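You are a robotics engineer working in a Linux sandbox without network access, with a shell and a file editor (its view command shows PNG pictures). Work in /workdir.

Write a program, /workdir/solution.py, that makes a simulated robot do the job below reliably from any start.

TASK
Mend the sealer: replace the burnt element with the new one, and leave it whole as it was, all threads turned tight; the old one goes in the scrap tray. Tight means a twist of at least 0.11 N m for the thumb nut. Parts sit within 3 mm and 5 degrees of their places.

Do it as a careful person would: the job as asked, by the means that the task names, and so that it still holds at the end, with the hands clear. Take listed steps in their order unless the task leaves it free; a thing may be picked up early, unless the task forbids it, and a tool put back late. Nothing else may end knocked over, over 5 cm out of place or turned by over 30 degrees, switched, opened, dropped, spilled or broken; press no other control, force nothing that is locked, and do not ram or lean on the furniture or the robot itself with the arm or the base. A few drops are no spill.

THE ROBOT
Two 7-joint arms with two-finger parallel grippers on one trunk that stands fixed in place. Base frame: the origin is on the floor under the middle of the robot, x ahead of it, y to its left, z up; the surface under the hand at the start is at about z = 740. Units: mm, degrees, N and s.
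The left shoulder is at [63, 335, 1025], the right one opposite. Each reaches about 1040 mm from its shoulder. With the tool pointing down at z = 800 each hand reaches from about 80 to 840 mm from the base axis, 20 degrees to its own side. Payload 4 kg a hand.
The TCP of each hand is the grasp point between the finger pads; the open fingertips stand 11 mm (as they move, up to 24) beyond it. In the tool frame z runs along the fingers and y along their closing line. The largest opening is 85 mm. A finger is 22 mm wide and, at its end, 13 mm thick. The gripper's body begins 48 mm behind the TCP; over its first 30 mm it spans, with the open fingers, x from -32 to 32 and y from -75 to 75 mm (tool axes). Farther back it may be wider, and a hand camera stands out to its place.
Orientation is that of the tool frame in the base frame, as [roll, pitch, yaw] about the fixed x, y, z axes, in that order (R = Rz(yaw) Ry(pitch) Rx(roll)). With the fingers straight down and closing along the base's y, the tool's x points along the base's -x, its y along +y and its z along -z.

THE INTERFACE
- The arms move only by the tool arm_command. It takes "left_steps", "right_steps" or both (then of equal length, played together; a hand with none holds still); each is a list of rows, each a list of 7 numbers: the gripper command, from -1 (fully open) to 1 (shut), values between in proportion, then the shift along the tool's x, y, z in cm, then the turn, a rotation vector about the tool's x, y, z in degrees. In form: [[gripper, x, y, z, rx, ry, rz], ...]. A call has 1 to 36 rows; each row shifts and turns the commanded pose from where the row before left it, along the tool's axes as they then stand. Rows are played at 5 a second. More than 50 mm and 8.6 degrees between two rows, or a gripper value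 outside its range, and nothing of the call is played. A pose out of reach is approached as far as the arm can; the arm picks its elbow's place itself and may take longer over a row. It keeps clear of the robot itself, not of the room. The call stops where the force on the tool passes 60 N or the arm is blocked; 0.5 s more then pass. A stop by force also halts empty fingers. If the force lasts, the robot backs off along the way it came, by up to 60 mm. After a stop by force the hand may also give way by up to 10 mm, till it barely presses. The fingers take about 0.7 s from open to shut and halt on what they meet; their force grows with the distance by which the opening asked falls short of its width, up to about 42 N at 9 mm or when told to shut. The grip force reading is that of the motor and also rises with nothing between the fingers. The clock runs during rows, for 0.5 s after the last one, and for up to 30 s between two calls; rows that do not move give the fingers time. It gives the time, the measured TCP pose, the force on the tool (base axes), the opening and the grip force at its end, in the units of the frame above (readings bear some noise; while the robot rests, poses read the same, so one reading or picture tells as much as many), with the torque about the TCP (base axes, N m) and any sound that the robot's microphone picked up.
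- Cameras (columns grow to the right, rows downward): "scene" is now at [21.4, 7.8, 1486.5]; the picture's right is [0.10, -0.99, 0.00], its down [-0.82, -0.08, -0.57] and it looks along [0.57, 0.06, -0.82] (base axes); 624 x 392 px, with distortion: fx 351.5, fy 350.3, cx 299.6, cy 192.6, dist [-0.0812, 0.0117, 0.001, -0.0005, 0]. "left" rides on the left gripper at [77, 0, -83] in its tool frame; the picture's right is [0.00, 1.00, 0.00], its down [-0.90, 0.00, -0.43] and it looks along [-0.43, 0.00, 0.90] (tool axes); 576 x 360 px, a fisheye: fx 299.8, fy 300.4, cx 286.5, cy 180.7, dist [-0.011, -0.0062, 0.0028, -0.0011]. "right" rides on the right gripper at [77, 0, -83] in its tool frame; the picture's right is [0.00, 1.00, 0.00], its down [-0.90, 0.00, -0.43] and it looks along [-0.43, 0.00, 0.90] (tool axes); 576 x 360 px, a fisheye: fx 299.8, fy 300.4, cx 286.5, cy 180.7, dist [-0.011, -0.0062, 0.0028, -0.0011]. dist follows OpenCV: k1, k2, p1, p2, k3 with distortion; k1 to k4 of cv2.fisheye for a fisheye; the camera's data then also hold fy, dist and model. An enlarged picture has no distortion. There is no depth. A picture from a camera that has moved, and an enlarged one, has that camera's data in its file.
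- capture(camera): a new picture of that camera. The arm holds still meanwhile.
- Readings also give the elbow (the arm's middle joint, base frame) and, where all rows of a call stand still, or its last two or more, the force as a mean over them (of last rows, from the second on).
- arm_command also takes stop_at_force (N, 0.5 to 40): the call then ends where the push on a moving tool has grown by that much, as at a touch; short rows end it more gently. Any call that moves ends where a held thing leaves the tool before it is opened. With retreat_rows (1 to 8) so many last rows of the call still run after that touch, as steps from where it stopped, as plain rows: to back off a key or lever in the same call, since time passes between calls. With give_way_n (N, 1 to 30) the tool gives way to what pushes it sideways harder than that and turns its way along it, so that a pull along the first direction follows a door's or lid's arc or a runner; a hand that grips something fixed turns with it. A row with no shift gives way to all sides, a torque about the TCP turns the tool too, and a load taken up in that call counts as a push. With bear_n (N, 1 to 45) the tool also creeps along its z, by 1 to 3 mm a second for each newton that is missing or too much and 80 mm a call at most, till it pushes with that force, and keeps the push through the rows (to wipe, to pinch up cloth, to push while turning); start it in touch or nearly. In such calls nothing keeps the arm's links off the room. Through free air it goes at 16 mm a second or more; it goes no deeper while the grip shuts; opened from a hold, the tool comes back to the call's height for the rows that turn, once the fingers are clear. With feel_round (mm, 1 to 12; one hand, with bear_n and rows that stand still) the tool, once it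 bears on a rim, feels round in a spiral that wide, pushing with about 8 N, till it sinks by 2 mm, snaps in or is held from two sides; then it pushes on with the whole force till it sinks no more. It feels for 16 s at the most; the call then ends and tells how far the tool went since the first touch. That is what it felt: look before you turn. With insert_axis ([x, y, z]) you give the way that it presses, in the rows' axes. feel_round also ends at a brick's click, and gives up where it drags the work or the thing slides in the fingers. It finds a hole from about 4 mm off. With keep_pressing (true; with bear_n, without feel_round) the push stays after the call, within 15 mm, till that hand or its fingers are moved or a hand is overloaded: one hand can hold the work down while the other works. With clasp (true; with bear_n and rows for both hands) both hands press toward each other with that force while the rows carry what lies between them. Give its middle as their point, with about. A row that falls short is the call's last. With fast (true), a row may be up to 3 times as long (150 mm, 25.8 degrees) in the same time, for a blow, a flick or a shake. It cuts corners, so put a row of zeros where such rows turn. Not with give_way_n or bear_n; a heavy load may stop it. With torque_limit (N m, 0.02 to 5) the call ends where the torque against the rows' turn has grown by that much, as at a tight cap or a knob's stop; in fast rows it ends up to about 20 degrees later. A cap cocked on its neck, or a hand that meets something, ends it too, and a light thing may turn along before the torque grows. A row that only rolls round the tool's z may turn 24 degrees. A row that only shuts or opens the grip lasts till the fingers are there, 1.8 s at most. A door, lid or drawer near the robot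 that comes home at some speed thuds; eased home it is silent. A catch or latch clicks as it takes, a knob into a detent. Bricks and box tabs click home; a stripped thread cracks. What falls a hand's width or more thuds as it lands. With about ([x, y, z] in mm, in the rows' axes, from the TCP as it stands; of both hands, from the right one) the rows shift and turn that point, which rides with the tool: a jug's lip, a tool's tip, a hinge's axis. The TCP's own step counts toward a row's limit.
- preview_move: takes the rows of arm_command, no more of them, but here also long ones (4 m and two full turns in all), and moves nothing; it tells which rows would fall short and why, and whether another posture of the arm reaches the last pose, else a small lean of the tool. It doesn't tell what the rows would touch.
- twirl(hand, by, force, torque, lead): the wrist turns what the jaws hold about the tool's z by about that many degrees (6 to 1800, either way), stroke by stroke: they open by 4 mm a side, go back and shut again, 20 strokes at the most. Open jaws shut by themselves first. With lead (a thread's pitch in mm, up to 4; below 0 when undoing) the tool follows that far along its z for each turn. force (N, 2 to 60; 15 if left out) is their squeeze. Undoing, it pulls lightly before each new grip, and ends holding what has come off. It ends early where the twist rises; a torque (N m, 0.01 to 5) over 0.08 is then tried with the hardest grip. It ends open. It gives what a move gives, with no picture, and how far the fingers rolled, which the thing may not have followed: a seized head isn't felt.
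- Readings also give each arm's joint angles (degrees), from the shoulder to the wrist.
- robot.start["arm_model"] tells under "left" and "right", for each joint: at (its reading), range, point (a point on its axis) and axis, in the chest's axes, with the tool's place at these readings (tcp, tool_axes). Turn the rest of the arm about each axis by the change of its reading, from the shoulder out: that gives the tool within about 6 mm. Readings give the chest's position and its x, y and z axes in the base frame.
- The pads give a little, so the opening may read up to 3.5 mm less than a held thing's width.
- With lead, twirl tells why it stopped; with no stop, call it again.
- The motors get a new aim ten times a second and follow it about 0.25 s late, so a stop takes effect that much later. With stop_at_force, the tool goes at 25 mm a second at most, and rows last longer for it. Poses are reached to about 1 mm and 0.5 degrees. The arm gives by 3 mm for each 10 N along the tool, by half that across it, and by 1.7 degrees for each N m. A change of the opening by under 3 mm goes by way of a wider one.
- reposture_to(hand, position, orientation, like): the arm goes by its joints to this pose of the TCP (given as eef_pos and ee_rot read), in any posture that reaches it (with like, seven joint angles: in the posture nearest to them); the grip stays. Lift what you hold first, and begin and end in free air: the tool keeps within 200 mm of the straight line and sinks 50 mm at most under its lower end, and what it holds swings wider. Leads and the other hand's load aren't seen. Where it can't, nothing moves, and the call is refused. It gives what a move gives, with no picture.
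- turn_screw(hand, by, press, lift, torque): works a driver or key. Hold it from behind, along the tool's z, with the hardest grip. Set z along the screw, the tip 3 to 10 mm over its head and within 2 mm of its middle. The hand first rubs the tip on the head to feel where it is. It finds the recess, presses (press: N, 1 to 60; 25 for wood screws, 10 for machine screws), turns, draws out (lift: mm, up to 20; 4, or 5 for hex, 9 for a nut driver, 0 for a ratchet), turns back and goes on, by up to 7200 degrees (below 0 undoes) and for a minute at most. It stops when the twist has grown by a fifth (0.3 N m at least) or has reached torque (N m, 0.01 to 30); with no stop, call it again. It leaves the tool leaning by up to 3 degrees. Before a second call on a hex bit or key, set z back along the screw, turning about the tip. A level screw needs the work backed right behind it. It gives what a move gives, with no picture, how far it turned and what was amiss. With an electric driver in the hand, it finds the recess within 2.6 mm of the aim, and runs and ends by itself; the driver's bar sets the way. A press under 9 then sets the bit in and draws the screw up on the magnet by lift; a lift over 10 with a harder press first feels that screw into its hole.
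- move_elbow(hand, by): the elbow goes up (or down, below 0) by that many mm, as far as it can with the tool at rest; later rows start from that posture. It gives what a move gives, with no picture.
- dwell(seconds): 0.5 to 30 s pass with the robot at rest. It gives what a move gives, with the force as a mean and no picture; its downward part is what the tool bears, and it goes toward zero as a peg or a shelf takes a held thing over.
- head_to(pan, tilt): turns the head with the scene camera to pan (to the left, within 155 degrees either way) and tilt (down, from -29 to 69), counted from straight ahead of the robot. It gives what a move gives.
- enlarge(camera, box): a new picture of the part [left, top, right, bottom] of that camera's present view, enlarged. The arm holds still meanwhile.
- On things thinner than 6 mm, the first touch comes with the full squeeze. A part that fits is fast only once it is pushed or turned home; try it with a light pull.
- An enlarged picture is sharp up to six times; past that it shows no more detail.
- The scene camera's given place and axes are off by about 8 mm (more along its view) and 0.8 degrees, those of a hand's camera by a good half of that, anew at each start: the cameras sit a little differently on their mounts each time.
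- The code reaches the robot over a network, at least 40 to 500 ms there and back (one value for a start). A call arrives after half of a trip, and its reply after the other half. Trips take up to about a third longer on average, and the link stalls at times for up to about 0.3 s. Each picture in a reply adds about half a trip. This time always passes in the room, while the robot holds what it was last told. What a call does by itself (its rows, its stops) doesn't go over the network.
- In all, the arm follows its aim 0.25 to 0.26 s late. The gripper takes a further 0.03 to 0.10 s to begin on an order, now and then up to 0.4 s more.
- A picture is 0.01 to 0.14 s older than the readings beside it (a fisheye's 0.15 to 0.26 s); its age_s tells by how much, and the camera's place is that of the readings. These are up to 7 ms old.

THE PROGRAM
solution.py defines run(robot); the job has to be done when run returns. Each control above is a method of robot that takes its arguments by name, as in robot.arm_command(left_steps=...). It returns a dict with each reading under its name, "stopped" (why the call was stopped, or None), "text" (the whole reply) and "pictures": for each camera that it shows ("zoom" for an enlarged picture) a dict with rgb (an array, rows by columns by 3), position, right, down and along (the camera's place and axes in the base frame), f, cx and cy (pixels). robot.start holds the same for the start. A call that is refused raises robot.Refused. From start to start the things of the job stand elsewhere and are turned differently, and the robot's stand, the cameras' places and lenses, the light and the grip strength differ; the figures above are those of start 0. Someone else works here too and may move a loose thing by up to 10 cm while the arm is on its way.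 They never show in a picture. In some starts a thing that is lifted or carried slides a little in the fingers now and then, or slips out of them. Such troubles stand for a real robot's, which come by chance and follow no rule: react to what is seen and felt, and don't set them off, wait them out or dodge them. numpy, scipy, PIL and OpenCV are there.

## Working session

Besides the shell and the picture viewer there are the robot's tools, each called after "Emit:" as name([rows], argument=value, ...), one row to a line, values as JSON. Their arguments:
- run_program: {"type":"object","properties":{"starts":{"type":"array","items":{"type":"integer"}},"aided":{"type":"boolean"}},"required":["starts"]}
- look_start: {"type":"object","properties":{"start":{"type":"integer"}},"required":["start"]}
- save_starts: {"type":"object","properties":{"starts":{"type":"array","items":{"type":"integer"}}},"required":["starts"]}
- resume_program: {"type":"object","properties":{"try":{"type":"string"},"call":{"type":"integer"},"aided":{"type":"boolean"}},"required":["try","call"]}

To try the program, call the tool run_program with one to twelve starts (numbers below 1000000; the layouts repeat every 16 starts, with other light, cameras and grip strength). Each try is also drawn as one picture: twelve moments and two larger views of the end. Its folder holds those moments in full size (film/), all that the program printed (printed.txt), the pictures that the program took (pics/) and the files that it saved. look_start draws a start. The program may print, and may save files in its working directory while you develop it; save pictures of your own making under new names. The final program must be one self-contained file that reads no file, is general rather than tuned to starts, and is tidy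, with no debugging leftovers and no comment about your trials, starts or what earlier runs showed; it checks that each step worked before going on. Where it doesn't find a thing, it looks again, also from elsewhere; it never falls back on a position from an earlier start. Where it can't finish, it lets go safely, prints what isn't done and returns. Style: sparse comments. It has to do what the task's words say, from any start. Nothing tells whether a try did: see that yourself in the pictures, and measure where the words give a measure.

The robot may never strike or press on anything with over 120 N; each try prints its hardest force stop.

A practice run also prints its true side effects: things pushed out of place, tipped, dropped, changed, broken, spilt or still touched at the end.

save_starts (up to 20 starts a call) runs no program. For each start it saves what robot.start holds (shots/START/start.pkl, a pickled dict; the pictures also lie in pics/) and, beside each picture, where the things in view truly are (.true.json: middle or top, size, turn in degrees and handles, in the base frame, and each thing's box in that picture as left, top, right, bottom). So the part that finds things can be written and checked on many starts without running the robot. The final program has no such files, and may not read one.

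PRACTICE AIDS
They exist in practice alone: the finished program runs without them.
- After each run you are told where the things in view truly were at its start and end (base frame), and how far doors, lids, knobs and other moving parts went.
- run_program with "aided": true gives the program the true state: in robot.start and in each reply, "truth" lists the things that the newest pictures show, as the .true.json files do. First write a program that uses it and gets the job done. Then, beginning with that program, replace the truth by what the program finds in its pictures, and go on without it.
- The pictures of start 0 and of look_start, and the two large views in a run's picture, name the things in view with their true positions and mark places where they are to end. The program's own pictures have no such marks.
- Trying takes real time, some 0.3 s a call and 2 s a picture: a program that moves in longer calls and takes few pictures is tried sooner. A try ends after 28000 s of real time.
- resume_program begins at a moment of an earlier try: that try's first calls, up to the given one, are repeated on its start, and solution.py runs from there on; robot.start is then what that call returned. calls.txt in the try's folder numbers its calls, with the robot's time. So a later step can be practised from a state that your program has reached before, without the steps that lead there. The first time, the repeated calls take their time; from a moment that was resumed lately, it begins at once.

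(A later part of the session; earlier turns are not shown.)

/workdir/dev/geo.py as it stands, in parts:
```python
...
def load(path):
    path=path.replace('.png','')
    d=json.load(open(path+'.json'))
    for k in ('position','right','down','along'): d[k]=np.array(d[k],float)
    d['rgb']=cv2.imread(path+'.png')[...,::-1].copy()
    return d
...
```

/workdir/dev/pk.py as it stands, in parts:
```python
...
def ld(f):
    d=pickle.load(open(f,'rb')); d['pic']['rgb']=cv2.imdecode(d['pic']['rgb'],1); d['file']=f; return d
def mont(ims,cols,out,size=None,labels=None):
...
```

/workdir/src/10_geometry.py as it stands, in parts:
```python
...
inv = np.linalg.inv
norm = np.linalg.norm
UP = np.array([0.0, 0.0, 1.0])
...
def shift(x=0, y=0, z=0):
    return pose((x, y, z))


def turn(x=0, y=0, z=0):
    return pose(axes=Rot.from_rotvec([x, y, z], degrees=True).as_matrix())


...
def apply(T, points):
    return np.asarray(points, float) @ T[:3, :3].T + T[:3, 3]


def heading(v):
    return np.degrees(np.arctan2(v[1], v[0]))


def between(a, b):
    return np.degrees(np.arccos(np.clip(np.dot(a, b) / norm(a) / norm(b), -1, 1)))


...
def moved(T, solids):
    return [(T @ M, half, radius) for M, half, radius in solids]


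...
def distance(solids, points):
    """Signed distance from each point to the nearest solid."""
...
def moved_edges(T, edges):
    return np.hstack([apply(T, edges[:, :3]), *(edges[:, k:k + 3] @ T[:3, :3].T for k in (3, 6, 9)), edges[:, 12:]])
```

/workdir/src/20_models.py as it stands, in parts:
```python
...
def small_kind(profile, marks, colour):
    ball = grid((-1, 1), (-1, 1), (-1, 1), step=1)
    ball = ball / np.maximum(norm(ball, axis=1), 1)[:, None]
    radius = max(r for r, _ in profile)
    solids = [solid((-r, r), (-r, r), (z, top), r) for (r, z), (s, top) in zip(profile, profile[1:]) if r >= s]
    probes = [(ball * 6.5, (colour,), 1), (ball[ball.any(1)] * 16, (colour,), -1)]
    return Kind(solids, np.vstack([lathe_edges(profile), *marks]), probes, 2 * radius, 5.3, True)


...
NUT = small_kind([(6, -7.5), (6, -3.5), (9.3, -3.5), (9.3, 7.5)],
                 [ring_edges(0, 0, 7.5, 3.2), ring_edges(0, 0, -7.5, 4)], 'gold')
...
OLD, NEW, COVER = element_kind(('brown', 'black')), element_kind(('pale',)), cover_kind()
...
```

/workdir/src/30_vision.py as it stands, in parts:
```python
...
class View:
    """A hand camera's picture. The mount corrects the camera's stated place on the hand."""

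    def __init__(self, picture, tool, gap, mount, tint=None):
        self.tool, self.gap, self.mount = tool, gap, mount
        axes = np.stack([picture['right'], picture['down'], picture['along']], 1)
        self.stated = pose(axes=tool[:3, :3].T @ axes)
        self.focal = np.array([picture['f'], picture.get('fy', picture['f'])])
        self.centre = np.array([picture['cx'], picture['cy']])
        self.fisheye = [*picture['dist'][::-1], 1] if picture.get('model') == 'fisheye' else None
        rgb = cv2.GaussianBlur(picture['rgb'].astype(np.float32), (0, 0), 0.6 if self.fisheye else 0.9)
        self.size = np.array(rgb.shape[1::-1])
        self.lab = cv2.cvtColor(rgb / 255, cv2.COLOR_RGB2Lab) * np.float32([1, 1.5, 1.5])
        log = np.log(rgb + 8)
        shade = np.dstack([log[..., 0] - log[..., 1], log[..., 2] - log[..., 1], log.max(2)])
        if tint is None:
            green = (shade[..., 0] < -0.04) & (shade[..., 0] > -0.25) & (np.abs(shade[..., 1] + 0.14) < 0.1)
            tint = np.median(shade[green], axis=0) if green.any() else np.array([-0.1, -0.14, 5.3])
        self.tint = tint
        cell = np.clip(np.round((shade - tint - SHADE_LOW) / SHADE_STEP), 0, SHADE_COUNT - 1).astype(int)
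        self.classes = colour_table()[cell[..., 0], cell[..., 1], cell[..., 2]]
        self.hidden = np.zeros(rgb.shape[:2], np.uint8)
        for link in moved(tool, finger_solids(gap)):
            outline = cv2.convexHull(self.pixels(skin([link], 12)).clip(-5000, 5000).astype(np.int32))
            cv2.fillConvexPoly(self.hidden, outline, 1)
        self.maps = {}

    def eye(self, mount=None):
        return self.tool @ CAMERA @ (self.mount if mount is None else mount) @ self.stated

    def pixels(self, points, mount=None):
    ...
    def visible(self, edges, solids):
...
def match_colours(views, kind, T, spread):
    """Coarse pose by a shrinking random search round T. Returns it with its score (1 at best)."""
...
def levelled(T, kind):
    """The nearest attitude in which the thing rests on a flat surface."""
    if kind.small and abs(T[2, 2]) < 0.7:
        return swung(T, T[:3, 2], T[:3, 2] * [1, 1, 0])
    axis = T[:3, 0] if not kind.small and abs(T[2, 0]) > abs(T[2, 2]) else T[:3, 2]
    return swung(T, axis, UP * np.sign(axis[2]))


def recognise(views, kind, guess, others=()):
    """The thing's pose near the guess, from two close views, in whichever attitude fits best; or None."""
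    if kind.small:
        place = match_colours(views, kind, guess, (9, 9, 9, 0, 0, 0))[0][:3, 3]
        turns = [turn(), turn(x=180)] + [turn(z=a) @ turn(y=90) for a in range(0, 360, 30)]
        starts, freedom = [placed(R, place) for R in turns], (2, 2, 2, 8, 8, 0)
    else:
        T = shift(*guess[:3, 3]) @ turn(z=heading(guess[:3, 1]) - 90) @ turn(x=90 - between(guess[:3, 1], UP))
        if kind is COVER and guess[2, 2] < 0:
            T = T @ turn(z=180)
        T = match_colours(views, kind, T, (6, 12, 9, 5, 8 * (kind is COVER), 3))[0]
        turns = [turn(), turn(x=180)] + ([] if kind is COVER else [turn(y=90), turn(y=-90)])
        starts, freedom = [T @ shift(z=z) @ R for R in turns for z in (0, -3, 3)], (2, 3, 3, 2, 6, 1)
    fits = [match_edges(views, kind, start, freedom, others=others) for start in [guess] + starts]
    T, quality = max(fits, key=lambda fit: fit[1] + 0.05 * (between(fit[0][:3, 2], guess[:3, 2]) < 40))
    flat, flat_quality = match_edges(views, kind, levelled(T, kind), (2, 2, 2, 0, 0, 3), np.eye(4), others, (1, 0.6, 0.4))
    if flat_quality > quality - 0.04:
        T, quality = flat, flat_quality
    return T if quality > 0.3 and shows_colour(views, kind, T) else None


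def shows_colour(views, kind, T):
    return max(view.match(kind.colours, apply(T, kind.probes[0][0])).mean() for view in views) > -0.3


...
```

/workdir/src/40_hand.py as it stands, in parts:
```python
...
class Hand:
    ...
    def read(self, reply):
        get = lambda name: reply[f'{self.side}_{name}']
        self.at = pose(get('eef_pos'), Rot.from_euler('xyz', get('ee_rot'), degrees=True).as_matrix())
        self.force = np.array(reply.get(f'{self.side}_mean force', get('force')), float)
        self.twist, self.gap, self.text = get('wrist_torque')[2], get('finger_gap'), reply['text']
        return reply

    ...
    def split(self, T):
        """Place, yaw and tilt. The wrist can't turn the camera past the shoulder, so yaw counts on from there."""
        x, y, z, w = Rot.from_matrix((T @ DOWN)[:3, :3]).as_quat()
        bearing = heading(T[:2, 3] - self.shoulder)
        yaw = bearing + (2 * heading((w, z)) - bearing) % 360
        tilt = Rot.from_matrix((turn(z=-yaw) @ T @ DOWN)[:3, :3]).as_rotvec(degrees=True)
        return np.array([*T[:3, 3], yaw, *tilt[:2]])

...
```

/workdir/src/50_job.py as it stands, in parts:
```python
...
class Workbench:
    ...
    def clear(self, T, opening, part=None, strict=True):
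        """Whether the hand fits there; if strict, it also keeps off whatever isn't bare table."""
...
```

```bash
cd /workdir; cat > dev/lg.sh <<'E'
#!/bin/sh
# usage: lg.sh run from to
awk -v a=${2:-0} -v b=${3:-99999} '$1+0>=a && $1+0<=b' /workdir/runs/$1/log.txt | grep -v "drift" | awk '/unreachable/{n++; l=$0; next} {if(n) print l, "x" n; n=0; print}' | sed -e "s/stopped in row/stop/; s/the force on the tool changed.*/force/; s/(left hand)//; s/(right hand)//; s/  */ /g" | cut -c1-170
E
chmod +x dev/lg.sh; dev/lg.sh 012_start5 311
```

```text
 311.3 put_down L
 311.3 unreachable <-30.1 -259.6 29.3 y90.0 z179.7@-18> x18
 327.8 lower <-80.1 -239.6 29.3 y90.0 z179.7@-18> L
 331.6 ~ <-80.5 -238.9 29.4 y-269.9 z179.6@-26> [0.3 0.3 0.2] tz 0.01 gap 22.9 ['stop 9 : force
 331.6 let_go L
 333.8 park cover L
 333.8 change_hands L
 349.4 inspect cover <-79.6 -239.6 7.8 y0.3 z0.1@135> R
 361.3 v27 best (<-80.0 -239.6 6.9 y0.2 z1.6@12> 0.79) flat 0.71 other 0.65 true cover [-11.5 -0.6 0.8] tilt 0
 361.3 inspect -> <-80.0 -239.6 6.9 y0.2 z1.6@12>
 361.3 park nut-104 R
 361.3 move_aside nut-104 R
 361.3 survey R
 373.6 survey -> .
 373.6 unscrew nut-104 R
 373.6 stroke nut-104 -> (<0.0 -104.0 96.2 y45.0 z180.0@0> <0.0 -104.0 96.2 y-225.0 z180.0@0> 90)
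 386.0 seize nut-104 <0.0 -104.0 96.4 y45.0 z180.0@0> R
 386.0 fit (<0.7 -103.5 77.7 y0.2 z0.0@0> 0.65) 
 532.7 lift nut-104 R
 534.7 put_down None R
 537.8 lower <-110.1 -110.0 26.7 y-180.0 z179.9@90> R
 541.5 ~ <-109.6 -110.0 26.8 y-180.2 z179.8@116> [0.4 0.5 0.1] tz 0.02 gap 18.5 ['stop 9 : force
 541.5 let_go R
 543.8 inspect nut-104 <-109.5 -109.9 7.6 y-225.1 z0.1@-45> R
 553.0 v31 best (<-109.5 -109.8 7.8 y-225.1 z3.1@-156> 0.67) flat 0.63 other 0.25 true nut [ 0.7 -0.4 0. ] tilt 0
 553.0 inspect -> <-109.5 -109.8 7.9 y-225.3 z0.0@-8>
 553.0 park nut+104 R
 553.0 move_aside nut+104 R
 553.0 change_hands R
 573.4 survey L
 575.0 survey -> .
 575.0 unscrew nut+104 L
 575.0 stroke nut+104 -> (<0.0 104.0 96.2 y45.0 z180.0@0> <0.0 104.0 96.2 y-225.0 z180.0@0> 90)
 579.8 seize nut+104 <0.0 104.0 96.2 y45.0 z180.0@0> L
 584.6 fit (<0.4 104.2 77.5 y0.0 z0.0@0> 0.68) 
 734.8 lift nut+104 L
 736.8 put_down None L
 741.8 lower <-109.9 110.0 25.7 y-180.0 z179.9@-0> L
 745.4 ~ <-109.5 109.5 26.2 y-180.0 z179.8@-27> [-1. 0.1 1. ] tz -0.01 gap 17.5 ['stop 8 : force
 745.4 let_go L
 747.5 inspect nut+104 <-109.6 109.5 8.0 y-224.9 z0.1@135> L
 761.3 v35 best (<-109.0 109.6 8.0 y-224.9 z3.5@166> 0.60) flat 0.61 other 0.24 true nut [ 0.2 0.5 -0.4] tilt 0
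 761.3 inspect -> <-109.1 109.7 8.2 y-224.8 z0.0@-13>
 761.3 scrap element L
 761.3 survey L
 772.2 survey -> .
 777.6 seize element <0.0 -26.0 90.8 y90.0 z180.0@0> L
 782.4 fit (<-0.5 0.1 68.0 y0.0 z0.0@0> 0.79) 
 793.4 lift element L
 804.6 survey L
 809.4 survey -> .
 825.1 survey L
 835.4 survey -> .
 850.7 survey L
 861.1 survey -> .
 861.1 !! scrap the burnt element is not in the tray
 861.1 recover L
 863.6 put_down L
 868.9 lower <-130.0 224.0 19.1 y-270.0 z179.8@63> L
 872.1 ~ <-128.6 224.9 24.8 y89.8 z179.6@90> [ 0.5 -0.1 0.4] tz -0.03 gap 14.2 ['stop 7 : force
 872.1 let_go L
 874.1 scrap element L
 874.1 inspect element <-128.5 251.0 7.8 y-0.2 z0.2@-64> L
 895.0 v45 best (<-127.6 250.9 3.0 y-0.2 z3.1@-172> 0.79) flat 0.73 other 0.46 true element [-0. 0.2 -0.4] tilt 0
 895.0 inspect -> <-127.6 250.9 3.0 y-0.2 z3.1@-172>
 895.0 survey L
 913.2 survey -> .
 923.8 seize element <-128.6 300.8 26.1 y-90.2 z176.9@8> L
 928.7 fit (<-127.5 250.9 3.0 y-0.2 z3.1@-172> 0.88) 
 933.8 ~ <-128.5 301.4 25.4 y-90.2 z176.8@11> [ 0.8 -0.1 1. ] tz -0.02 gap 30.5 ['stop 7 : force
 939.9 !! seize the fingers missed the burnt element
 939.9 recover L
 941.2 ~ <-127.6 302.0 35.2 y-90.2 z177.3@10> [ 0.8 -0.2 0.4] tz -0.02 gap 0.0 ['stop 3 : the held thing left the tool; the commanded pose is now the ']
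 942.5 scrap element L
 942.5 inspect element <-127.5 250.9 3.0 y-0.2 z3.1@-172> L
 957.2 v49 best (<-122.6 251.1 2.6 y0.0 z3.1@-174> 0.76) flat 0.73 other 0.46 true element [-0. 0. -0.1] tilt 0
 957.2 inspect -> <-122.6 251.5 2.5 y-0.0 z0.0@-176>
 957.2 survey L
 970.4 survey -> .
 976.3 seize element <-122.6 225.5 25.3 y90.0 z180.0@180> L
 981.1 fit (<-122.6 251.3 2.5 y-0.0 z0.0@-176> 0.81) 
 985.0 ~ <-123.9 225.6 24.1 y-270.0 z180.0@0> [0.2 0.6 0.4] tz 0.01 gap 29.9 ['stop 7 : force
 987.7 lift element L
1000.8 check_grip L
1005.7 v54 grip [0. 0.2 2.1] [0.2 1.7 0. ] q 0.90 true element [ 0.5 -0. 2.1] tilt 0
1007.2 lower <-202.1 -171.4 29.7 y-265.3 z178.2@100> L
1011.1 ~ <-201.4 -173.2 31.1 y-265.5 z178.4@91> [-0.6 0. 0.2] tz 0.00 gap 14.1 ['stop 9 : force
1011.1 let_go L
1013.0 inspect element <-203.6 -146.3 7.3 y4.5 z0.3@155> L
1027.3 v55 best (<-204.0 -146.4 6.8 y4.6 z5.0@-179> 0.81) flat 0.75 other 0.48 true element [ 0.8 -0.3 -0.2] tilt 0
1027.3 inspect -> <-204.0 -146.4 6.8 y4.6 z5.0@-179>
1027.3 lay_on element L
1027.3 fetch element L
1036.2 seize element <-197.7 159.4 39.6 y90.0 z176.0@-177> L
1041.0 fit (<-199.0 185.6 16.7 y0.1 z4.0@3> 0.87) 
1050.8 lift element L
1058.2 check_grip L
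1063.0 v58 grip [0.3 0.2 0.6] [ 0.4 -0.3 0.2] q 0.88 true element [ 0.7 -0.5 0.1] tilt 4
1063.0 fetch -> <0.0 0.0 68.0 y0.0 z0.0@0>
1070.3 ~ <0.8 -25.5 86.3 y89.9 z179.3@-154> [-0.6 -0.2 0.8] tz -0.03 gap 14.0 ['stop 19 : force
1070.3 let_go L
1072.2 inspect element <0.5 0.5 68.5 y-0.0 z0.1@81> L
1086.7 v59 best (<0.4 0.4 67.8 y0.1 z4.6@-1> 0.79) flat 0.78 other 0.36 true element [ 0.6 -0.5 0.7] tilt 0
1086.7 inspect -> <0.5 0.4 67.8 y0.1 z0.0@-0>
1086.7 screw_on nut+104 L
1086.7 fetch nut+104 . L
1094.9 seize nut+104 <-109.1 109.7 26.9 y0.0 z180.0@0> L
1094.9 fit (<-108.4 110.3 8.2 y-224.8 z0.0@-13> 0.64) 
1103.9 lift nut+104 L
1105.8 stroke nut+104 -> (<0.0 104.0 96.2 y45.0 z180.0@0> <0.0 104.0 96.2 y-225.0 z180.0@0> 90)
1112.2 check_grip L
1117.0 v62 grip [-0.4 0.1 -0.2] [-0. 0. -0.] q 0.39 true nut [ 0.7 0.4 -0.7] tilt 0
1117.0 fetch -> <0.0 104.0 77.5 y-225.0 z0.0@0>
1117.0 stroke nut+104 -> (<0.0 104.0 96.2 y45.0 z180.0@0> <0.0 104.0 96.2 y-225.0 z180.0@0> 90)
1127.9 ~ <0.4 103.9 101.9 y-224.7 z179.9@-135> [ 0.7 -0.3 0. ] tz 0.00 gap 17.5 ['stop 9 : force
1127.9 start_thread 90 L
1133.7 ~ <-0.1 104.1 101.8 y-224.8 z178.7@-32> [-1.4 0.4 7.2] tz 0.02 gap 17.5 ['stop 5 : it sank and bears again, or is held from two sides; the comm']
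1137.8 tighten <0.0 104.0 97.0 y-225.0 z180.0@0> 90 L
1289.1 ~ <-0.0 104.0 97.0 y-247.3 z179.6@99> [ 1.9 -0.3 0. ] tz -0.01 gap 18.7 ['stop 3 : the torque grew by the amount asked; the commanded pose is n']
1295.6 wring <0.2 104.3 97.0 y-224.9 z179.9@-45> 90 L
1340.9 wring -> 0.16
1346.5 wring <0.2 104.3 97.0 y-224.9 z179.9@-45> 90 L
1395.8 wring -> 0.17
1407.6 wring <0.5 104.1 97.6 y-224.9 z179.9@82> 90 L
1448.7 wring -> 0.18
1448.7 let_go L
1451.4 inspect nut+104 <0.0 104.0 77.5 y0.0 z0.0@0> L
1466.3 v63 best (<-0.1 104.1 78.5 y0.0 z1.9@80> 0.59) flat 0.58 other 0.27 true nut [ 0.3 -0.2 0.1] tilt 0
1466.3 inspect -> <-0.1 104.2 78.7 y-0.2 z0.0@74>
1466.3 screw_on nut-104 L
1466.3 fetch nut-104 . L
1466.3 change_hands L
1490.2 seize nut-104 <-109.5 -109.8 26.6 y0.0 z180.0@0> R
1490.2 fit (<-108.5 -110.1 7.9 y-225.3 z0.0@-8> 0.66) 
1500.3 lift nut-104 R
1502.3 stroke nut-104 -> (<0.0 -104.0 96.2 y45.0 z180.0@0> <0.0 -104.0 96.2 y-225.0 z180.0@0> 90)
1512.1 check_grip R
1512.1 v66 grip [-0.8 -0. -0.6] [ 0. -0. 0.] q 0.36 true nut [ 1.3 -0.6 0.2] tilt 0
1512.1 fetch -> <0.0 -104.0 77.5 y-225.0 z0.0@0>
1512.1 stroke nut-104 -> (<0.0 -104.0 96.2 y45.0 z180.0@0> <0.0 -104.0 96.2 y-225.0 z180.0@0> 90)
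1518.0 ~ <-0.3 -103.7 101.2 y-225.0 z179.9@-135> [-0.3 1. 0.1] tz 0.03 gap 18.2 ['stop 11 : force
1518.0 start_thread 90 R
1526.3 ~ <-0.3 -103.8 99.8 y-227.7 z179.1@55> [-1. -1.2 7.2] tz -0.14 gap 18.1 ['stop 5 : it sank and bears again, or is held from two sides; the com']
1530.1 tighten <0.0 -104.0 97.0 y-225.0 z180.0@0> 90 R
1676.0 ~ <0.5 -104.3 97.7 y-247.4 z179.7@131> [ 1.1 -0.5 -0.2] tz -0.03 gap 17.4 ['stop 3 : the torque grew by the amount asked; the commanded pose is ']
1681.6 wring <0.0 -104.0 97.0 y-225.0 z180.0@0> 90 R
1723.8 wring -> 0.14
1729.9 ~ <-0.0 -103.5 95.5 y-244.5 z180.0@26> [-0.4 -0.7 -0.4] tz 0.07 gap 18.0 ['stop 2 : the torque grew by the amount asked; the commanded pose is ']
1734.0 wring <0.0 -104.0 97.0 y-225.0 z180.0@0> 90 R
1779.1 wring -> 0.19
1787.7 wring <0.0 -104.0 97.0 y-225.0 z180.0@0> 90 R
1829.0 wring -> 0.22
1835.1 wring <0.0 -104.0 97.0 y-225.0 z180.0@0> 90 R
1876.7 wring -> 0.20
1876.7 let_go R
1879.4 inspect nut-104 <0.0 -104.0 77.5 y0.0 z0.0@0> R
1885.1 v67 best (<0.0 -103.4 78.4 y-0.0 z0.9@-65> 0.64) flat 0.65 other 0.25 true nut [ 0.2 -0.5 0.4] tilt 0
1885.1 inspect -> <0.0 -103.5 78.4 y0.1 z0.0@-145>
1885.1 lay_on cover R
1885.1 fetch cover R
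1891.3 seize cover <-79.4 -239.4 28.6 y-269.8 z178.4@-168> R
1891.3 fit (<-79.7 -239.7 6.9 y0.2 z1.6@12> 0.86) 
1899.2 lift cover R
1906.6 check_grip R
1906.6 v70 grip [-0.3 0.1 -1. ] [-0.7 -1.7 0.2] q 0.87 true cover [-11.7 -0.5 -0. ] tilt 1
1906.6 fetch -> <-0.5 0.0 65.5 y0.0 z0.0@0>
1915.5 ~ <-0.5 0.3 87.8 y-269.9 z177.9@-58> [-0.7 1.7 0.7] tz -0.03 gap 22.8 ['stop 18 : force
1915.5 let_go R
1917.5 change_hands R
1939.2 inspect cover <-0.1 -0.2 67.7 y-0.1 z0.3@-159> L
1955.1 v71 best (<-0.3 -0.5 64.8 y0.1 z1.6@9> 0.76) flat 0.70 other 0.62 true element [1.4 0.4 3.8] tilt 0
1955.1 inspect -> <-0.3 -0.5 64.8 y0.1 z1.6@9>
1955.1 press_on clip-50 L
1955.1 fetch clip-50 L
1963.4 seize clip-50 <-109.3 -49.9 27.8 y0.0 z180.0@0> L
1963.4 fit (<-109.6 -49.7 9.1 y0.2 z0.0@28> 0.70) 
1975.7 lift clip-50 L
1981.3 check_grip L
1981.3 v74 grip [-0.2 0. -0.1] [ 0. 0. -0.] q 0.57 true clip [-0.3 -0.4 0.3] tilt 0
1981.3 fetch -> <-25.0 -50.0 70.0 y0.0 z0.0@0>
1989.0 ~ <-24.7 -49.9 89.2 y-0.2 z179.7@-45> [0.1 1.3 9. ] tz -0.01 gap 16.1 ['heard: snap']
1989.0 let_go L
1991.4 inspect clip-50 <-25.1 -50.0 70.4 y-0.2 z0.3@135> L
1997.7 v75 best (<-24.8 -49.8 70.2 y-0.2 z1.4@-4> 0.78) flat 0.71 other 0.30 true clip [-0.3 -0.2 0.4] tilt 0
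1997.7 inspect -> <-24.8 -49.8 70.2 y-0.2 z1.4@-4>
1997.7 press_on clip+50 L
1997.7 fetch clip+50 L
2002.8 seize clip+50 <-109.8 49.7 27.7 y0.0 z180.0@0> L
2002.8 fit (<-109.5 49.7 9.0 y0.1 z0.0@-180> 0.66) 
2010.5 lift clip+50 L
2016.1 check_grip L
2016.1 v78 grip [-0.3 0. -0.2] [-0. -0. -0.] q 0.73 true clip [-1.1 0.5 1.4] tilt 0
2016.1 fetch -> <-25.0 50.0 70.0 y0.0 z0.0@0>
2024.9 ~ <-24.2 49.9 89.1 y0.4 z179.9@-90> [-3.2 1.9 9. ] tz 0.02 gap 16.1 ['heard: snap']
2024.9 let_go L
2027.3 inspect clip+50 <-24.5 49.9 69.6 y0.4 z0.1@90> L
2036.6 v79 best (<-24.6 50.1 70.5 y0.4 z1.1@-1> 0.83) flat 0.78 other 0.29 true clip [-0.3 -0.1 0. ] tilt 0
2036.6 inspect -> <-24.6 50.1 70.5 y0.4 z1.1@-1>
2036.6 check_whole L
2041.6 fit (<-0.1 0.3 0.4 y0.0 z0.0@0> 0.64) 
2041.6 withdraw L
```

```bash
cd /workdir; dev/lg.sh 012_start0 400 965
```

```text
 430.4 lift nut-104 R
 432.4 put_down None R
 436.4 ~ <-111.9 -111.1 61.5 y-179.9 z179.9@-45> [ 0.4 0.1 -1.8] tz 0.00 gap 0.0 ['stop 13 : the held thing left the tool; the commanded pose is now th']
 436.4 !! put_down the thumb nut slipped out
 436.4 recover R
 437.7 park nut-104 R
 437.7 survey R
 445.4 survey -> .
 445.4 inspect nut-104 <-99.7 -110.4 7.0 y62.5 z0.0@0> R
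 455.7 v32 best (<-99.3 -110.0 -5.7 y-0.1 z4.2@-10> 0.48) flat 0.48 other 0.42 true nut [ 0.8 0. 12.7] tilt 180
 455.7 inspect -> <-98.8 -110.1 -6.3 y-0.1 z0.0@-35>
 455.7 park nut+104 R
 455.7 move_aside nut+104 R
 455.7 change_hands R
 475.1 survey L
 476.7 survey -> .
 476.7 unscrew nut+104 L
 476.7 stroke nut+104 -> (<0.0 104.0 96.2 y45.0 z180.0@0> <0.0 104.0 96.2 y-225.0 z180.0@0> 90)
 481.1 seize nut+104 <0.0 104.0 96.2 y45.0 z180.0@0> L
 481.1 fit (<0.4 104.4 77.5 y0.0 z0.0@0> 0.64) 
 629.2 lift nut+104 L
 631.2 put_down None L
 635.1 lower <-110.3 100.0 25.9 y-180.0 z179.8@27> L
 638.8 ~ <-109.4 101.5 25.3 y-180.2 z179.6@26> [ 0.7 -0.1 0.1] tz -0.02 gap 17.5 ['stop 9 : force
 638.8 let_go L
 640.9 inspect nut+104 <-109.0 101.6 6.9 y-225.1 z0.2@-154> L
 650.0 v36 best (<-108.1 101.2 7.4 y-225.1 z3.6@169> 0.58) flat 0.58 other 0.26 true nut [-0.1 0. -0.1] tilt 0
 650.0 inspect -> <-108.2 101.2 7.6 y-224.9 z0.0@149>
 650.0 scrap element L
 650.0 survey L
 658.8 survey -> .
 664.2 seize element <0.0 -26.0 90.8 y90.0 z180.0@0> L
 665.7 fit (<-0.7 -0.1 68.0 y-0.0 z0.0@0> 0.78) 
 679.0 lift element L
 685.4 survey L
 690.4 survey -> .
 696.9 survey L
 702.0 survey -> .
 715.6 survey L
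 726.1 survey -> .
 726.1 !! scrap the burnt element is not in the tray
 726.1 recover L
 728.7 put_down L
 734.1 lower <-130.1 213.1 20.1 y89.9 z179.8@90> L
 737.2 ~ <-130.6 213.9 24.5 y89.9 z179.7@135> [0. 1. 0.4] tz -0.03 gap 13.9 ['stop 6 : force
 737.2 let_go L
 739.2 scrap element L
 739.2 inspect element <-130.6 240.8 6.4 y-0.0 z0.2@-0> L
 756.0 v46 best (<-130.4 240.4 3.0 y0.1 z3.4@-169> 0.75) flat 0.66 other 0.41 true element [-0.5 -0.1 -0.7] tilt 0
 756.0 inspect -> <-130.4 240.4 3.0 y0.1 z3.4@-169>
 756.0 survey L
 770.8 survey -> .
 782.0 seize element <-131.8 266.1 26.1 y-90.0 z176.6@11> L
 786.7 fit (<-130.3 240.1 3.0 y0.1 z3.4@-169> 0.83) 
 791.6 ~ <-131.2 266.5 25.0 y-89.8 z176.5@8> [-0.2 0.1 0.5] tz -0.01 gap 30.1 ['stop 7 : force
 800.0 lift element L
 807.8 survey L
 818.1 survey -> .
 822.7 ~ <-203.2 -32.8 254.1 y82.5 z179.8@146> [-0.1 0.1 -0.3] tz 0.01 gap 0.1 ['heard: thud, thud, thud', 'stop 14 : the held thing left the tool; the commanded pose is 
 822.7 !! scrap the burnt element slipped out
 822.7 recover L
 824.1 scrap element L
 824.1 survey L
 828.9 survey -> .
 828.9 change_hands L
 843.0 inspect element <-106.6 -441.1 6.2 y-268.2 z0.1@2> R
 851.9 v53 best (<-94.0 -432.3 13.9 y-91.4 z170.6@89> 0.36) flat 0.26 other 0.30 true bundle [ -7.7 -21.6 -1.9] tilt 90
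 851.9 inspect -> <-94.0 -432.3 13.9 y-91.4 z170.6@89>
 851.9 survey R
 862.7 survey -> .
 870.8 seize element <-68.1 -436.7 36.4 y-181.4 z170.6@89> R
 870.8 fit (<-93.7 -433.1 13.9 y-91.4 z170.6@89> 0.30) 
 876.5 ~ <-67.3 -440.5 51.9 y-181.6 z170.7@90> [-0.2 0.3 0.4] tz -0.02 gap 30.4 ['stop 4 : force
 876.5 !! seize the fingers met something near the burnt element
 876.5 recover R
 877.8 scrap element R
 877.8 inspect element <-93.7 -433.1 13.9 y-91.4 z170.6@89> R
 882.9 v57 best (<-94.5 -432.4 12.2 y-91.4 z168.6@88> 0.22) flat 0.25 other 0.14 true bundle [ -7.2 -21.5 -0.2] tilt 90
 882.9 survey R
 895.1 survey -> .
 895.1 inspect element <-107.7 -433.3 13.3 y-265.3 z3.6@-177> R
 907.2 v60 best (<-99.7 -432.6 8.2 y-91.4 z173.5@87> 0.35) flat 0.28 other 0.30 true bundle [ -2. -21.4 3.8] tilt 90
 907.2 inspect -> <-99.7 -432.6 8.2 y-91.4 z173.5@87>
 907.2 survey R
 918.6 survey -> .
 926.7 seize element <-73.8 -435.8 31.0 y-181.3 z173.5@87> R
 926.7 fit (<-99.8 -432.3 8.2 y-91.4 z173.5@87> 0.30) 
 931.0 ~ <-73.8 -438.1 50.9 y-181.5 z173.6@87> [-0.4 0.8 1.2] tz 0.02 gap 30.5 ['stop 3 : force
 931.0 !! seize the fingers met something near the burnt element
 931.0 recover R
 932.3 scrap element R
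 932.3 inspect element <-99.8 -432.3 8.2 y-91.4 z173.5@87> R
 937.2 v64 best (<-95.8 -432.3 11.5 y-91.4 z171.7@88> 0.34) flat 0.25 other 0.30 true bundle [ -5.9 -21.7 0.5] tilt 90
 937.2 inspect -> <-95.8 -432.3 11.5 y-91.4 z171.7@88>
 937.2 survey R
 949.1 survey -> .
 957.1 seize element <-69.9 -436.2 34.1 y-181.4 z171.7@88> R
 957.1 fit (<-95.7 -432.7 11.5 y-91.3 z171.7@88> 0.30) 
 961.5 ~ <-70.1 -438.6 51.5 y-181.2 z171.5@89> [-0.2 0.2 -0.2] tz 0.00 gap 30.0 ['stop 3 : force
 961.5 !! seize the fingers met something near the burnt element
 961.5 recover R
 962.8 scrap element R
 962.8 inspect element <-95.7 -432.7 11.5 y-91.3 z171.7@88> R
```

View /workdir/runs/012_start0/film.png

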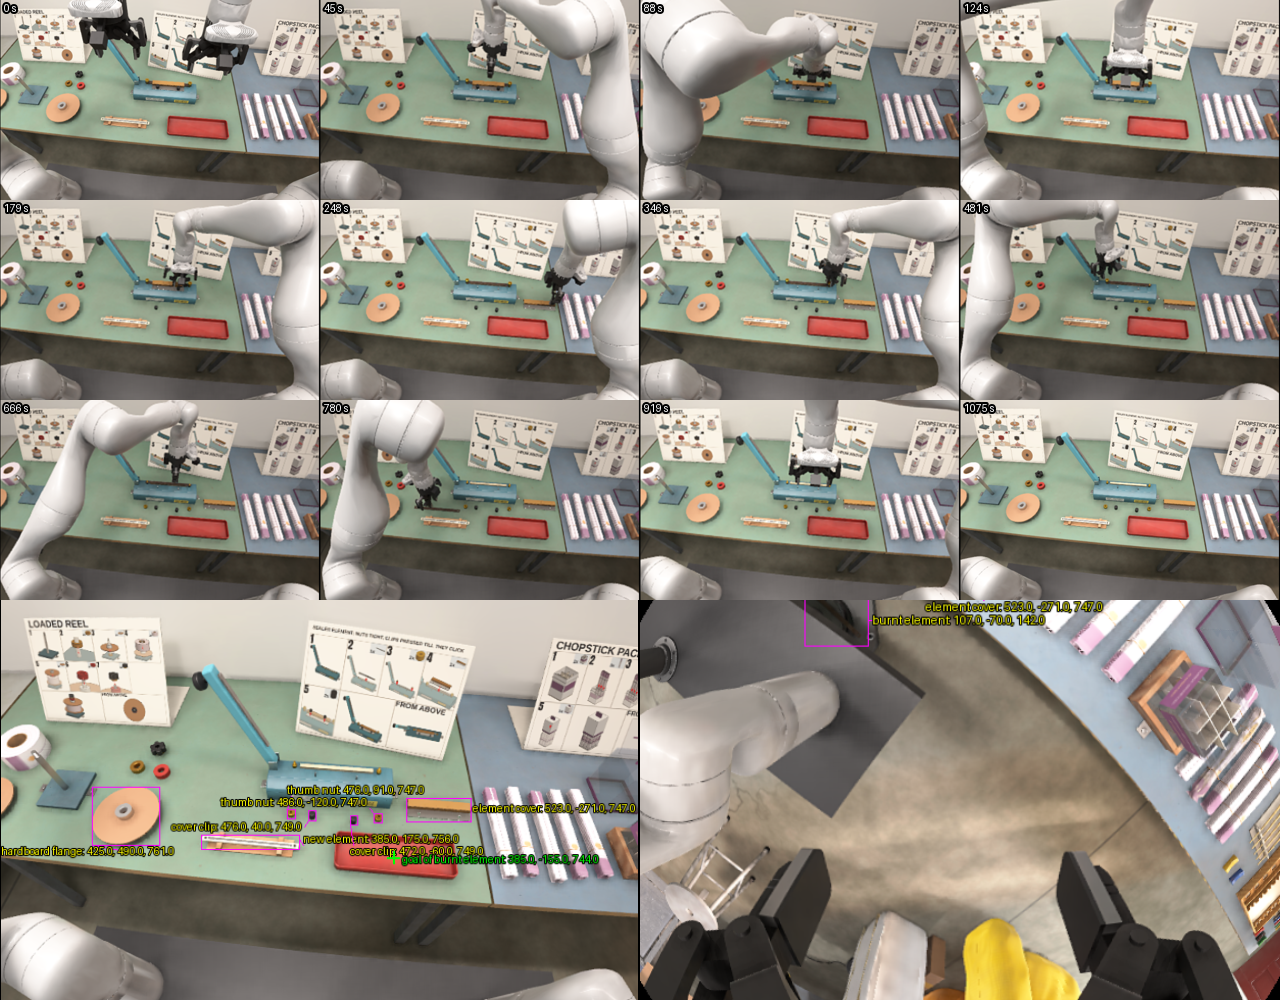

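```bash
cd /workdir; cat > tmp/lib.py <<'E'
import sys,glob,pickle,time,os; sys.path.insert(0,'/workdir/dev')
for f in sorted(glob.glob('/workdir/src/[123]*.py')): exec(open(f).read())
from pk import ld,mont
np.set_printoptions(precision=2,suppress=True,linewidth=200)
def V(run,n):
    d=ld('/workdir/runs/%s/v%03d.pkl'%(run,n)); v=View(d['pic'],d['tool'],d['gap'],d['mount'],d['tint']); v.truth=d['truth']; v.rgb=d['pic']['rgb']; return v
def RC(run,n):
    r=pickle.load(open('/workdir/runs/%s/r%03d.pkl'%(run,n),'rb')); r['views']=[V(run,k) for k in r['views']]; r['name']=r['kind']; r['kind']=globals()[r['kind']]; return r
def fmt(T,S=np.eye(4)):
    T=inv(S)@T; return '<%.1f %.1f %.1f y%.1f z%.1f@%.0f>' % (*T[:3, 3], heading(T[:3, 1]) - 90, between(T[:3, 2], UP), heading(T[:3, 2]))
PAL=np.array([(90,160,90),(0,120,200),(230,0,0),(255,130,0),(240,180,150),(255,255,0),(0,0,0),(110,50,20),(255,255,255)],np.uint8)
def cls(v): return (PAL[v.classes]*(1-.6*v.hidden[...,None])+60*v.hidden[...,None]).astype(np.uint8)
def draw(v,kind,T,k=1.,im=None):
    im=cv2.resize(v.rgb if im is None else im,None,fx=k,fy=k,interpolation=cv2.INTER_CUBIC)
    if kind.edges is None: P=apply(T,kind.probes[0][0])
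    else: E=moved_edges(T,kind.edges); P=E[v.visible(E,moved(T,kind.solids)),:3]
    for u in (v.pixels(P)+.5)*k-.5: cv2.circle(im,tuple((u*16).round().astype(int)),14,(255,0,255),-1,cv2.LINE_AA,4)
    return im
E
cat dev/pk.py; python dev/pk.py tmp/a.png 4 400 runs/012_start0/v03{2,3,6,7}.pkl runs/012_start0/v04{0,1,6,7}.pkl
```

```text
import pickle, cv2, glob, numpy as np
def ld(f):
    d=pickle.load(open(f,'rb')); d['pic']['rgb']=cv2.imdecode(d['pic']['rgb'],1); d['file']=f; return d
def mont(ims,cols,out,size=None,labels=None):
    if size: ims=[cv2.resize(i,None,fx=size/max(i.shape[:2]),fy=size/max(i.shape[:2]),interpolation=cv2.INTER_AREA) for i in ims]
    h=max(i.shape[0] for i in ims); w=max(i.shape[1] for i in ims)
    W=np.zeros((h*((len(ims)+cols-1)//cols),w*cols,3),np.uint8)
    for k,i in enumerate(ims):
        i=np.ascontiguousarray(i)
        if labels:
            cv2.putText(i,labels[k],(3,12),0,0.42,(0,0,0),3); cv2.putText(i,labels[k],(3,12),0,0.42,(255,255,0),1)
        W[h*(k//cols):h*(k//cols)+i.shape[0],w*(k%cols):w*(k%cols)+i.shape[1]]=i
    cv2.imwrite(out,W[...,::-1])
if __name__=='__main__':
    import sys
    fs=sys.argv[4:]
    mont([ld(f)['pic']['rgb'] for f in fs],int(sys.argv[2]),sys.argv[1],int(sys.argv[3]),[f.split('/')[-2][4:]+'/'+f.split('/')[-1][:-4] for f in fs])
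```

View /workdir/tmp/a.png

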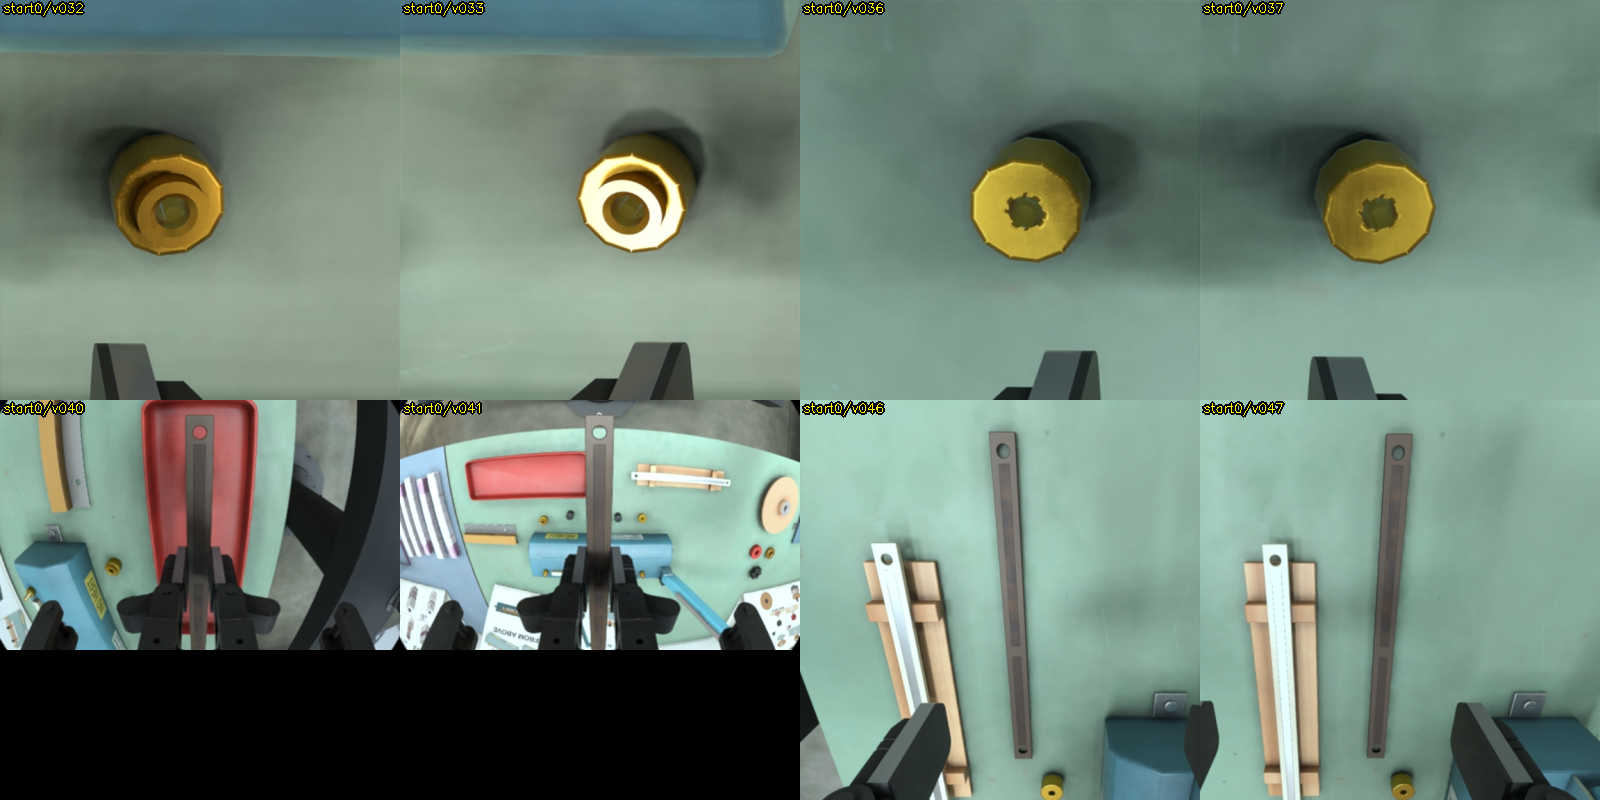

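```bash
cd /workdir; python - <<'E'
p='src/30_vision.py'; s=open(p).read()
a=s.index("def recognise("); b=s.index("def shows_colour")
s=s[:a]+'''def recognise(views, kind, guess, others):
    """The thing's pose near the guess, from two close views, in whichever attitude fits best; or None."""
    if kind.small:
        level = shift(*guess[:3, 3])
        places = [match_colours(views, kind, level, (9, 9, z, 0, 0, 0))[0] for z in (0, 9)]
        turns = [turn(), turn(x=180)] + [turn(z=a) @ turn(y=90) for a in range(0, 360, 30)]
        starts, freedom = [T @ R for T in places[:1 + (norm(places[0] - places[1]) > 2)] for R in turns], (2, 2, 2, 8, 8, 0)
    else:
        T = shift(*guess[:3, 3]) @ turn(z=heading(guess[:3, 1]) - 90) @ turn(x=90 - between(guess[:3, 1], UP))
        if kind is COVER and guess[2, 2] < 0:
            T = T @ turn(z=180)
        T = match_colours(views, kind, T, (6, 12, 9, 5, 8 * (kind is COVER), 3))[0]
        turns = [turn(), turn(x=180)] + ([] if kind is COVER else [turn(y=90), turn(y=-90)])
        starts, freedom = [T @ shift(z=z) @ R for R in turns for z in (0, -3, 3)], (2, 3, 3, 2, 6, 1)

    def merit(fit):
        sunk = distance(others[:1], apply(fit[0], kind.outline)).min() < -3
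        return fit[1] - sunk + 0.05 * (between(fit[0][:3, 2], guess[:3, 2]) < 40)

    T, quality = max((match_edges(views, kind, start, freedom, others=others) for start in [guess] + starts), key=merit)
    flat, flat_quality = match_edges(views, kind, levelled(T, kind), (2, 2, 2, 0, 0, 3), np.eye(4), others, (1, 0.6, 0.4))
    if flat_quality > quality - (0.14 if between(flat[:3, 2], T[:3, 2]) < 7 else 0.04):
        T, quality = flat, flat_quality
    return T if quality > (0.38 if kind.small else 0.45) and shows_colour(views, kind, T) else None


'''+s[b:]
s=s.replace("def __init__(self, picture, tool, gap, mount, tint=None):","def __init__(self, picture, tool, gap, mount, tint=None):")
open(p,'w').write(s)
p='src/20_models.py'; s=open(p).read()
s=s.replace("probes = [(ball * 6.5, (colour,), 1), (ball[ball.any(1)] * 16, (colour,), -1)]","probes = [(ball * 6.5, (colour,), 1), (ball * 6.5, (colour, 'pale'), 1), (ball[ball.any(1)] * 16, (colour,), -1)]")
open(p,'w').write(s)
E
cat > tmp/e1.py <<'E'
exec(open('/workdir/tmp/lib.py').read())
_me=match_edges; F=[]
def match_edges(*a,**k):
    r=_me(*a,**k); F.append(r); return r
for f in sorted(sum((glob.glob('/workdir/runs/%s/r*.pkl'%a) for a in sys.argv[1:]),[])):
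    run,n=f.split('/')[-2],int(f[-7:-4]); r=RC(run,n); F.clear(); t=time.time()
    T=recognise(r['views'],r['kind'],r['guess'],r['others']); t=time.time()-t
    b=max(F[:-1],key=lambda x:x[1]); o=max([x[1] for x in F[:-1] if between(x[0][:3,2],b[0][:3,2])>60],default=0)
    c=[x for x in r['truth'] or [] if 'centre' in x]; P=b[0] if T is None else T
    x=min(c,key=lambda x:norm(x['centre']-P[:3,3])) if c else None
    print(run[:3]+run[9:],n,r['name'],None if T is None else fmt(T,r['S']),'q%.2f fl%.2f o%.2f %.1fs'%(b[1],F[-1][1],o,t),x and (x['name'][-7:],(x['centre']-P[:3,3]).round(1),x['tilt']))
E
python tmp/e1.py '012*'
```

```text
0120 15 NEW <-198.8 185.3 16.4 y-0.0 z0.0@13> q0.72 fl0.71 o0.35 6.8s ('element', array([-0.2,  0.2, -0.1]), 0)
0120 19 CLIP <-107.6 50.3 9.3 y-0.1 z0.0@64> q0.76 fl0.78 o0.23 5.0s ('er clip', array([-0.8, -0.1, -0. ]), 0)
0120 23 CLIP <-112.2 -50.3 9.5 y-0.2 z0.0@-139> q0.83 fl0.83 o0.23 4.6s ('er clip', array([-0.3,  0.4, -0.5]), 0)
0120 27 COVER <-50.4 -260.9 7.2 y-0.0 z0.0@-163> q0.78 fl0.68 o0.59 4.0s ('t cover', array([-11.2,  -0.1,  -0.2]), 0)
0120 32 NUT None q0.44 fl0.33 o0.35 6.0s ('umb nut', array([-0.1,  0.1,  1.7]), 180)
0120 36 NUT <-108.2 101.2 7.6 y-224.9 z0.0@149> q0.58 fl0.58 o0.28 3.4s ('umb nut', array([-0.1, -0. , -0.3]), 0)
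0120 46 OLD <-130.4 240.5 2.8 y0.1 z0.0@15> q0.75 fl0.66 o0.41 5.2s ('element', array([-0.5, -0.3, -0.5]), 0)
0120 53 OLD None q0.36 fl0.26 o0.30 5.9s (' bundle', array([ -7.7, -21.6,  -1.9]), 90)
0120 57 OLD None q0.22 fl0.25 o0.14 5.7s (' bundle', array([ -7.2, -21.5,  -0.2]), 90)
0120 60 OLD None q0.35 fl0.28 o0.30 5.5s (' bundle', array([ -2. , -21.4,   3.8]), 90)
0120 64 OLD None q0.34 fl0.25 o0.30 5.5s (' bundle', array([ -5.9, -21.7,   0.5]), 90)
0120 68 OLD None q0.34 fl0.25 o0.26 5.8s (' bundle', array([ -6.3, -21.7,   0.7]), 90)
0120 72 OLD None q0.34 fl0.25 o0.30 5.8s (' bundle', array([ -9.4, -21.7,  -1. ]), 90)
0120 76 OLD None q0.33 fl0.24 o0.30 5.6s (' bundle', array([ -9.7, -21.7,  -0.1]), 90)
0125 15 NEW <-199.1 185.2 16.4 y0.0 z0.0@-180> q0.75 fl0.71 o0.32 5.8s ('element', array([0.4, 0. , 0.1]), 0)
0125 19 CLIP <-109.8 49.7 9.0 y0.1 z0.0@-180> q0.84 fl0.84 o0.25 4.5s ('er clip', array([-0.1, -0.6,  0.6]), 0)
0125 23 CLIP <-109.3 -49.9 9.1 y0.2 z0.0@28> q0.86 fl0.84 o0.24 4.7s ('er clip', array([-0.7,  0. ,  0.5]), 0)
0125 27 COVER <-79.9 -239.6 6.7 y0.2 z0.0@-31> q0.79 fl0.71 o0.65 3.8s ('t cover', array([-11.6,  -0.6,   1.1]), 0)
0125 31 NUT <-109.5 -109.8 7.9 y-225.3 z0.0@-8> q0.67 fl0.63 o0.28 3.3s ('umb nut', array([ 0.7, -0.5, -0.1]), 0)
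0125 35 NUT <-109.1 109.7 8.2 y-224.8 z0.0@-13> q0.60 fl0.61 o0.28 6.1s ('umb nut', array([ 0.3,  0.4, -0.6]), 0)
0125 45 OLD <-127.5 251.1 2.4 y-0.2 z0.0@7> q0.79 fl0.73 o0.46 5.5s ('element', array([-0.1,  0. ,  0.1]), 0)
0125 49 OLD <-122.6 251.5 2.5 y-0.0 z0.0@-176> q0.76 fl0.73 o0.46 5.2s ('element', array([-0. , -0.4,  0.1]), 0)
0125 55 OLD <-204.0 -146.5 6.5 y4.6 z0.0@-1> q0.81 fl0.75 o0.48 5.3s ('element', array([ 0.8, -0.2,  0.1]), 0)
0125 59 NEW <0.5 0.4 67.8 y0.1 z0.0@-0> q0.79 fl0.78 o0.36 5.3s ('element', array([ 0.5, -0.5,  0.7]), 0)
0125 63 NUT <-0.1 104.2 78.7 y-0.2 z0.0@74> q0.59 fl0.58 o0.28 3.4s ('umb nut', array([ 0.3, -0.3, -0.2]), 0)
0125 67 NUT <0.0 -103.5 78.4 y0.1 z0.0@-145> q0.64 fl0.65 o0.26 3.6s ('umb nut', array([ 0.1, -0.5,  0.4]), 0)
0125 71 COVER <-0.4 -0.5 64.6 y0.1 z0.0@175> q0.76 fl0.70 o0.62 3.5s ('element', array([1.4, 0.5, 4. ]), 0)
0125 75 CLIP <-24.8 -49.9 70.1 y-0.3 z0.0@-11> q0.78 fl0.71 o0.38 4.4s ('er clip', array([-0.2, -0.2,  0.4]), 0)
0125 79 CLIP <-24.7 50.1 70.6 y0.5 z0.0@-179> q0.83 fl0.78 o0.58 4.6s ('er clip', array([-0.2, -0.1, -0.1]), 0)
```

```bash
cd /workdir; cat > tmp/v6.py <<'E'
exec(open('/workdir/tmp/lib.py').read())
ims=[]
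for run,n,R,z in (('012_start0',32,turn(x=180),7.5),('012_start0',36,turn(),7.5)):
    r=RC(run,n); c=min([x for x in r['truth'] if 'centre' in x and 'nut' in x['name']],key=lambda x:norm(x['centre']-r['guess'][:3,3]))
    T=shift(*c['centre'][:2],r['S'][2,3]+z)@R
    T,q=match_edges(r['views'],NUT,T,(2,2,0,0,0,0),np.eye(4)); print(fmt(T,r['S']),q)
    for v in r['views']:
        u=v.pixels(T[:3,3][None])[0]*2; im=draw(v,NUT,T,2.); x,y=u.astype(int); ims.append(im[max(y-210,0):y+210,max(x-200,0):x+200])
mont(ims,4,'/workdir/tmp/a.png')
E
python tmp/v6.py
```

```text
<-99.0 -110.1 7.5 y-180.0 z180.0@-90> 0.6172187698226957
<-108.2 101.2 7.5 y-0.1 z0.0@0> 0.5726459948381488
```

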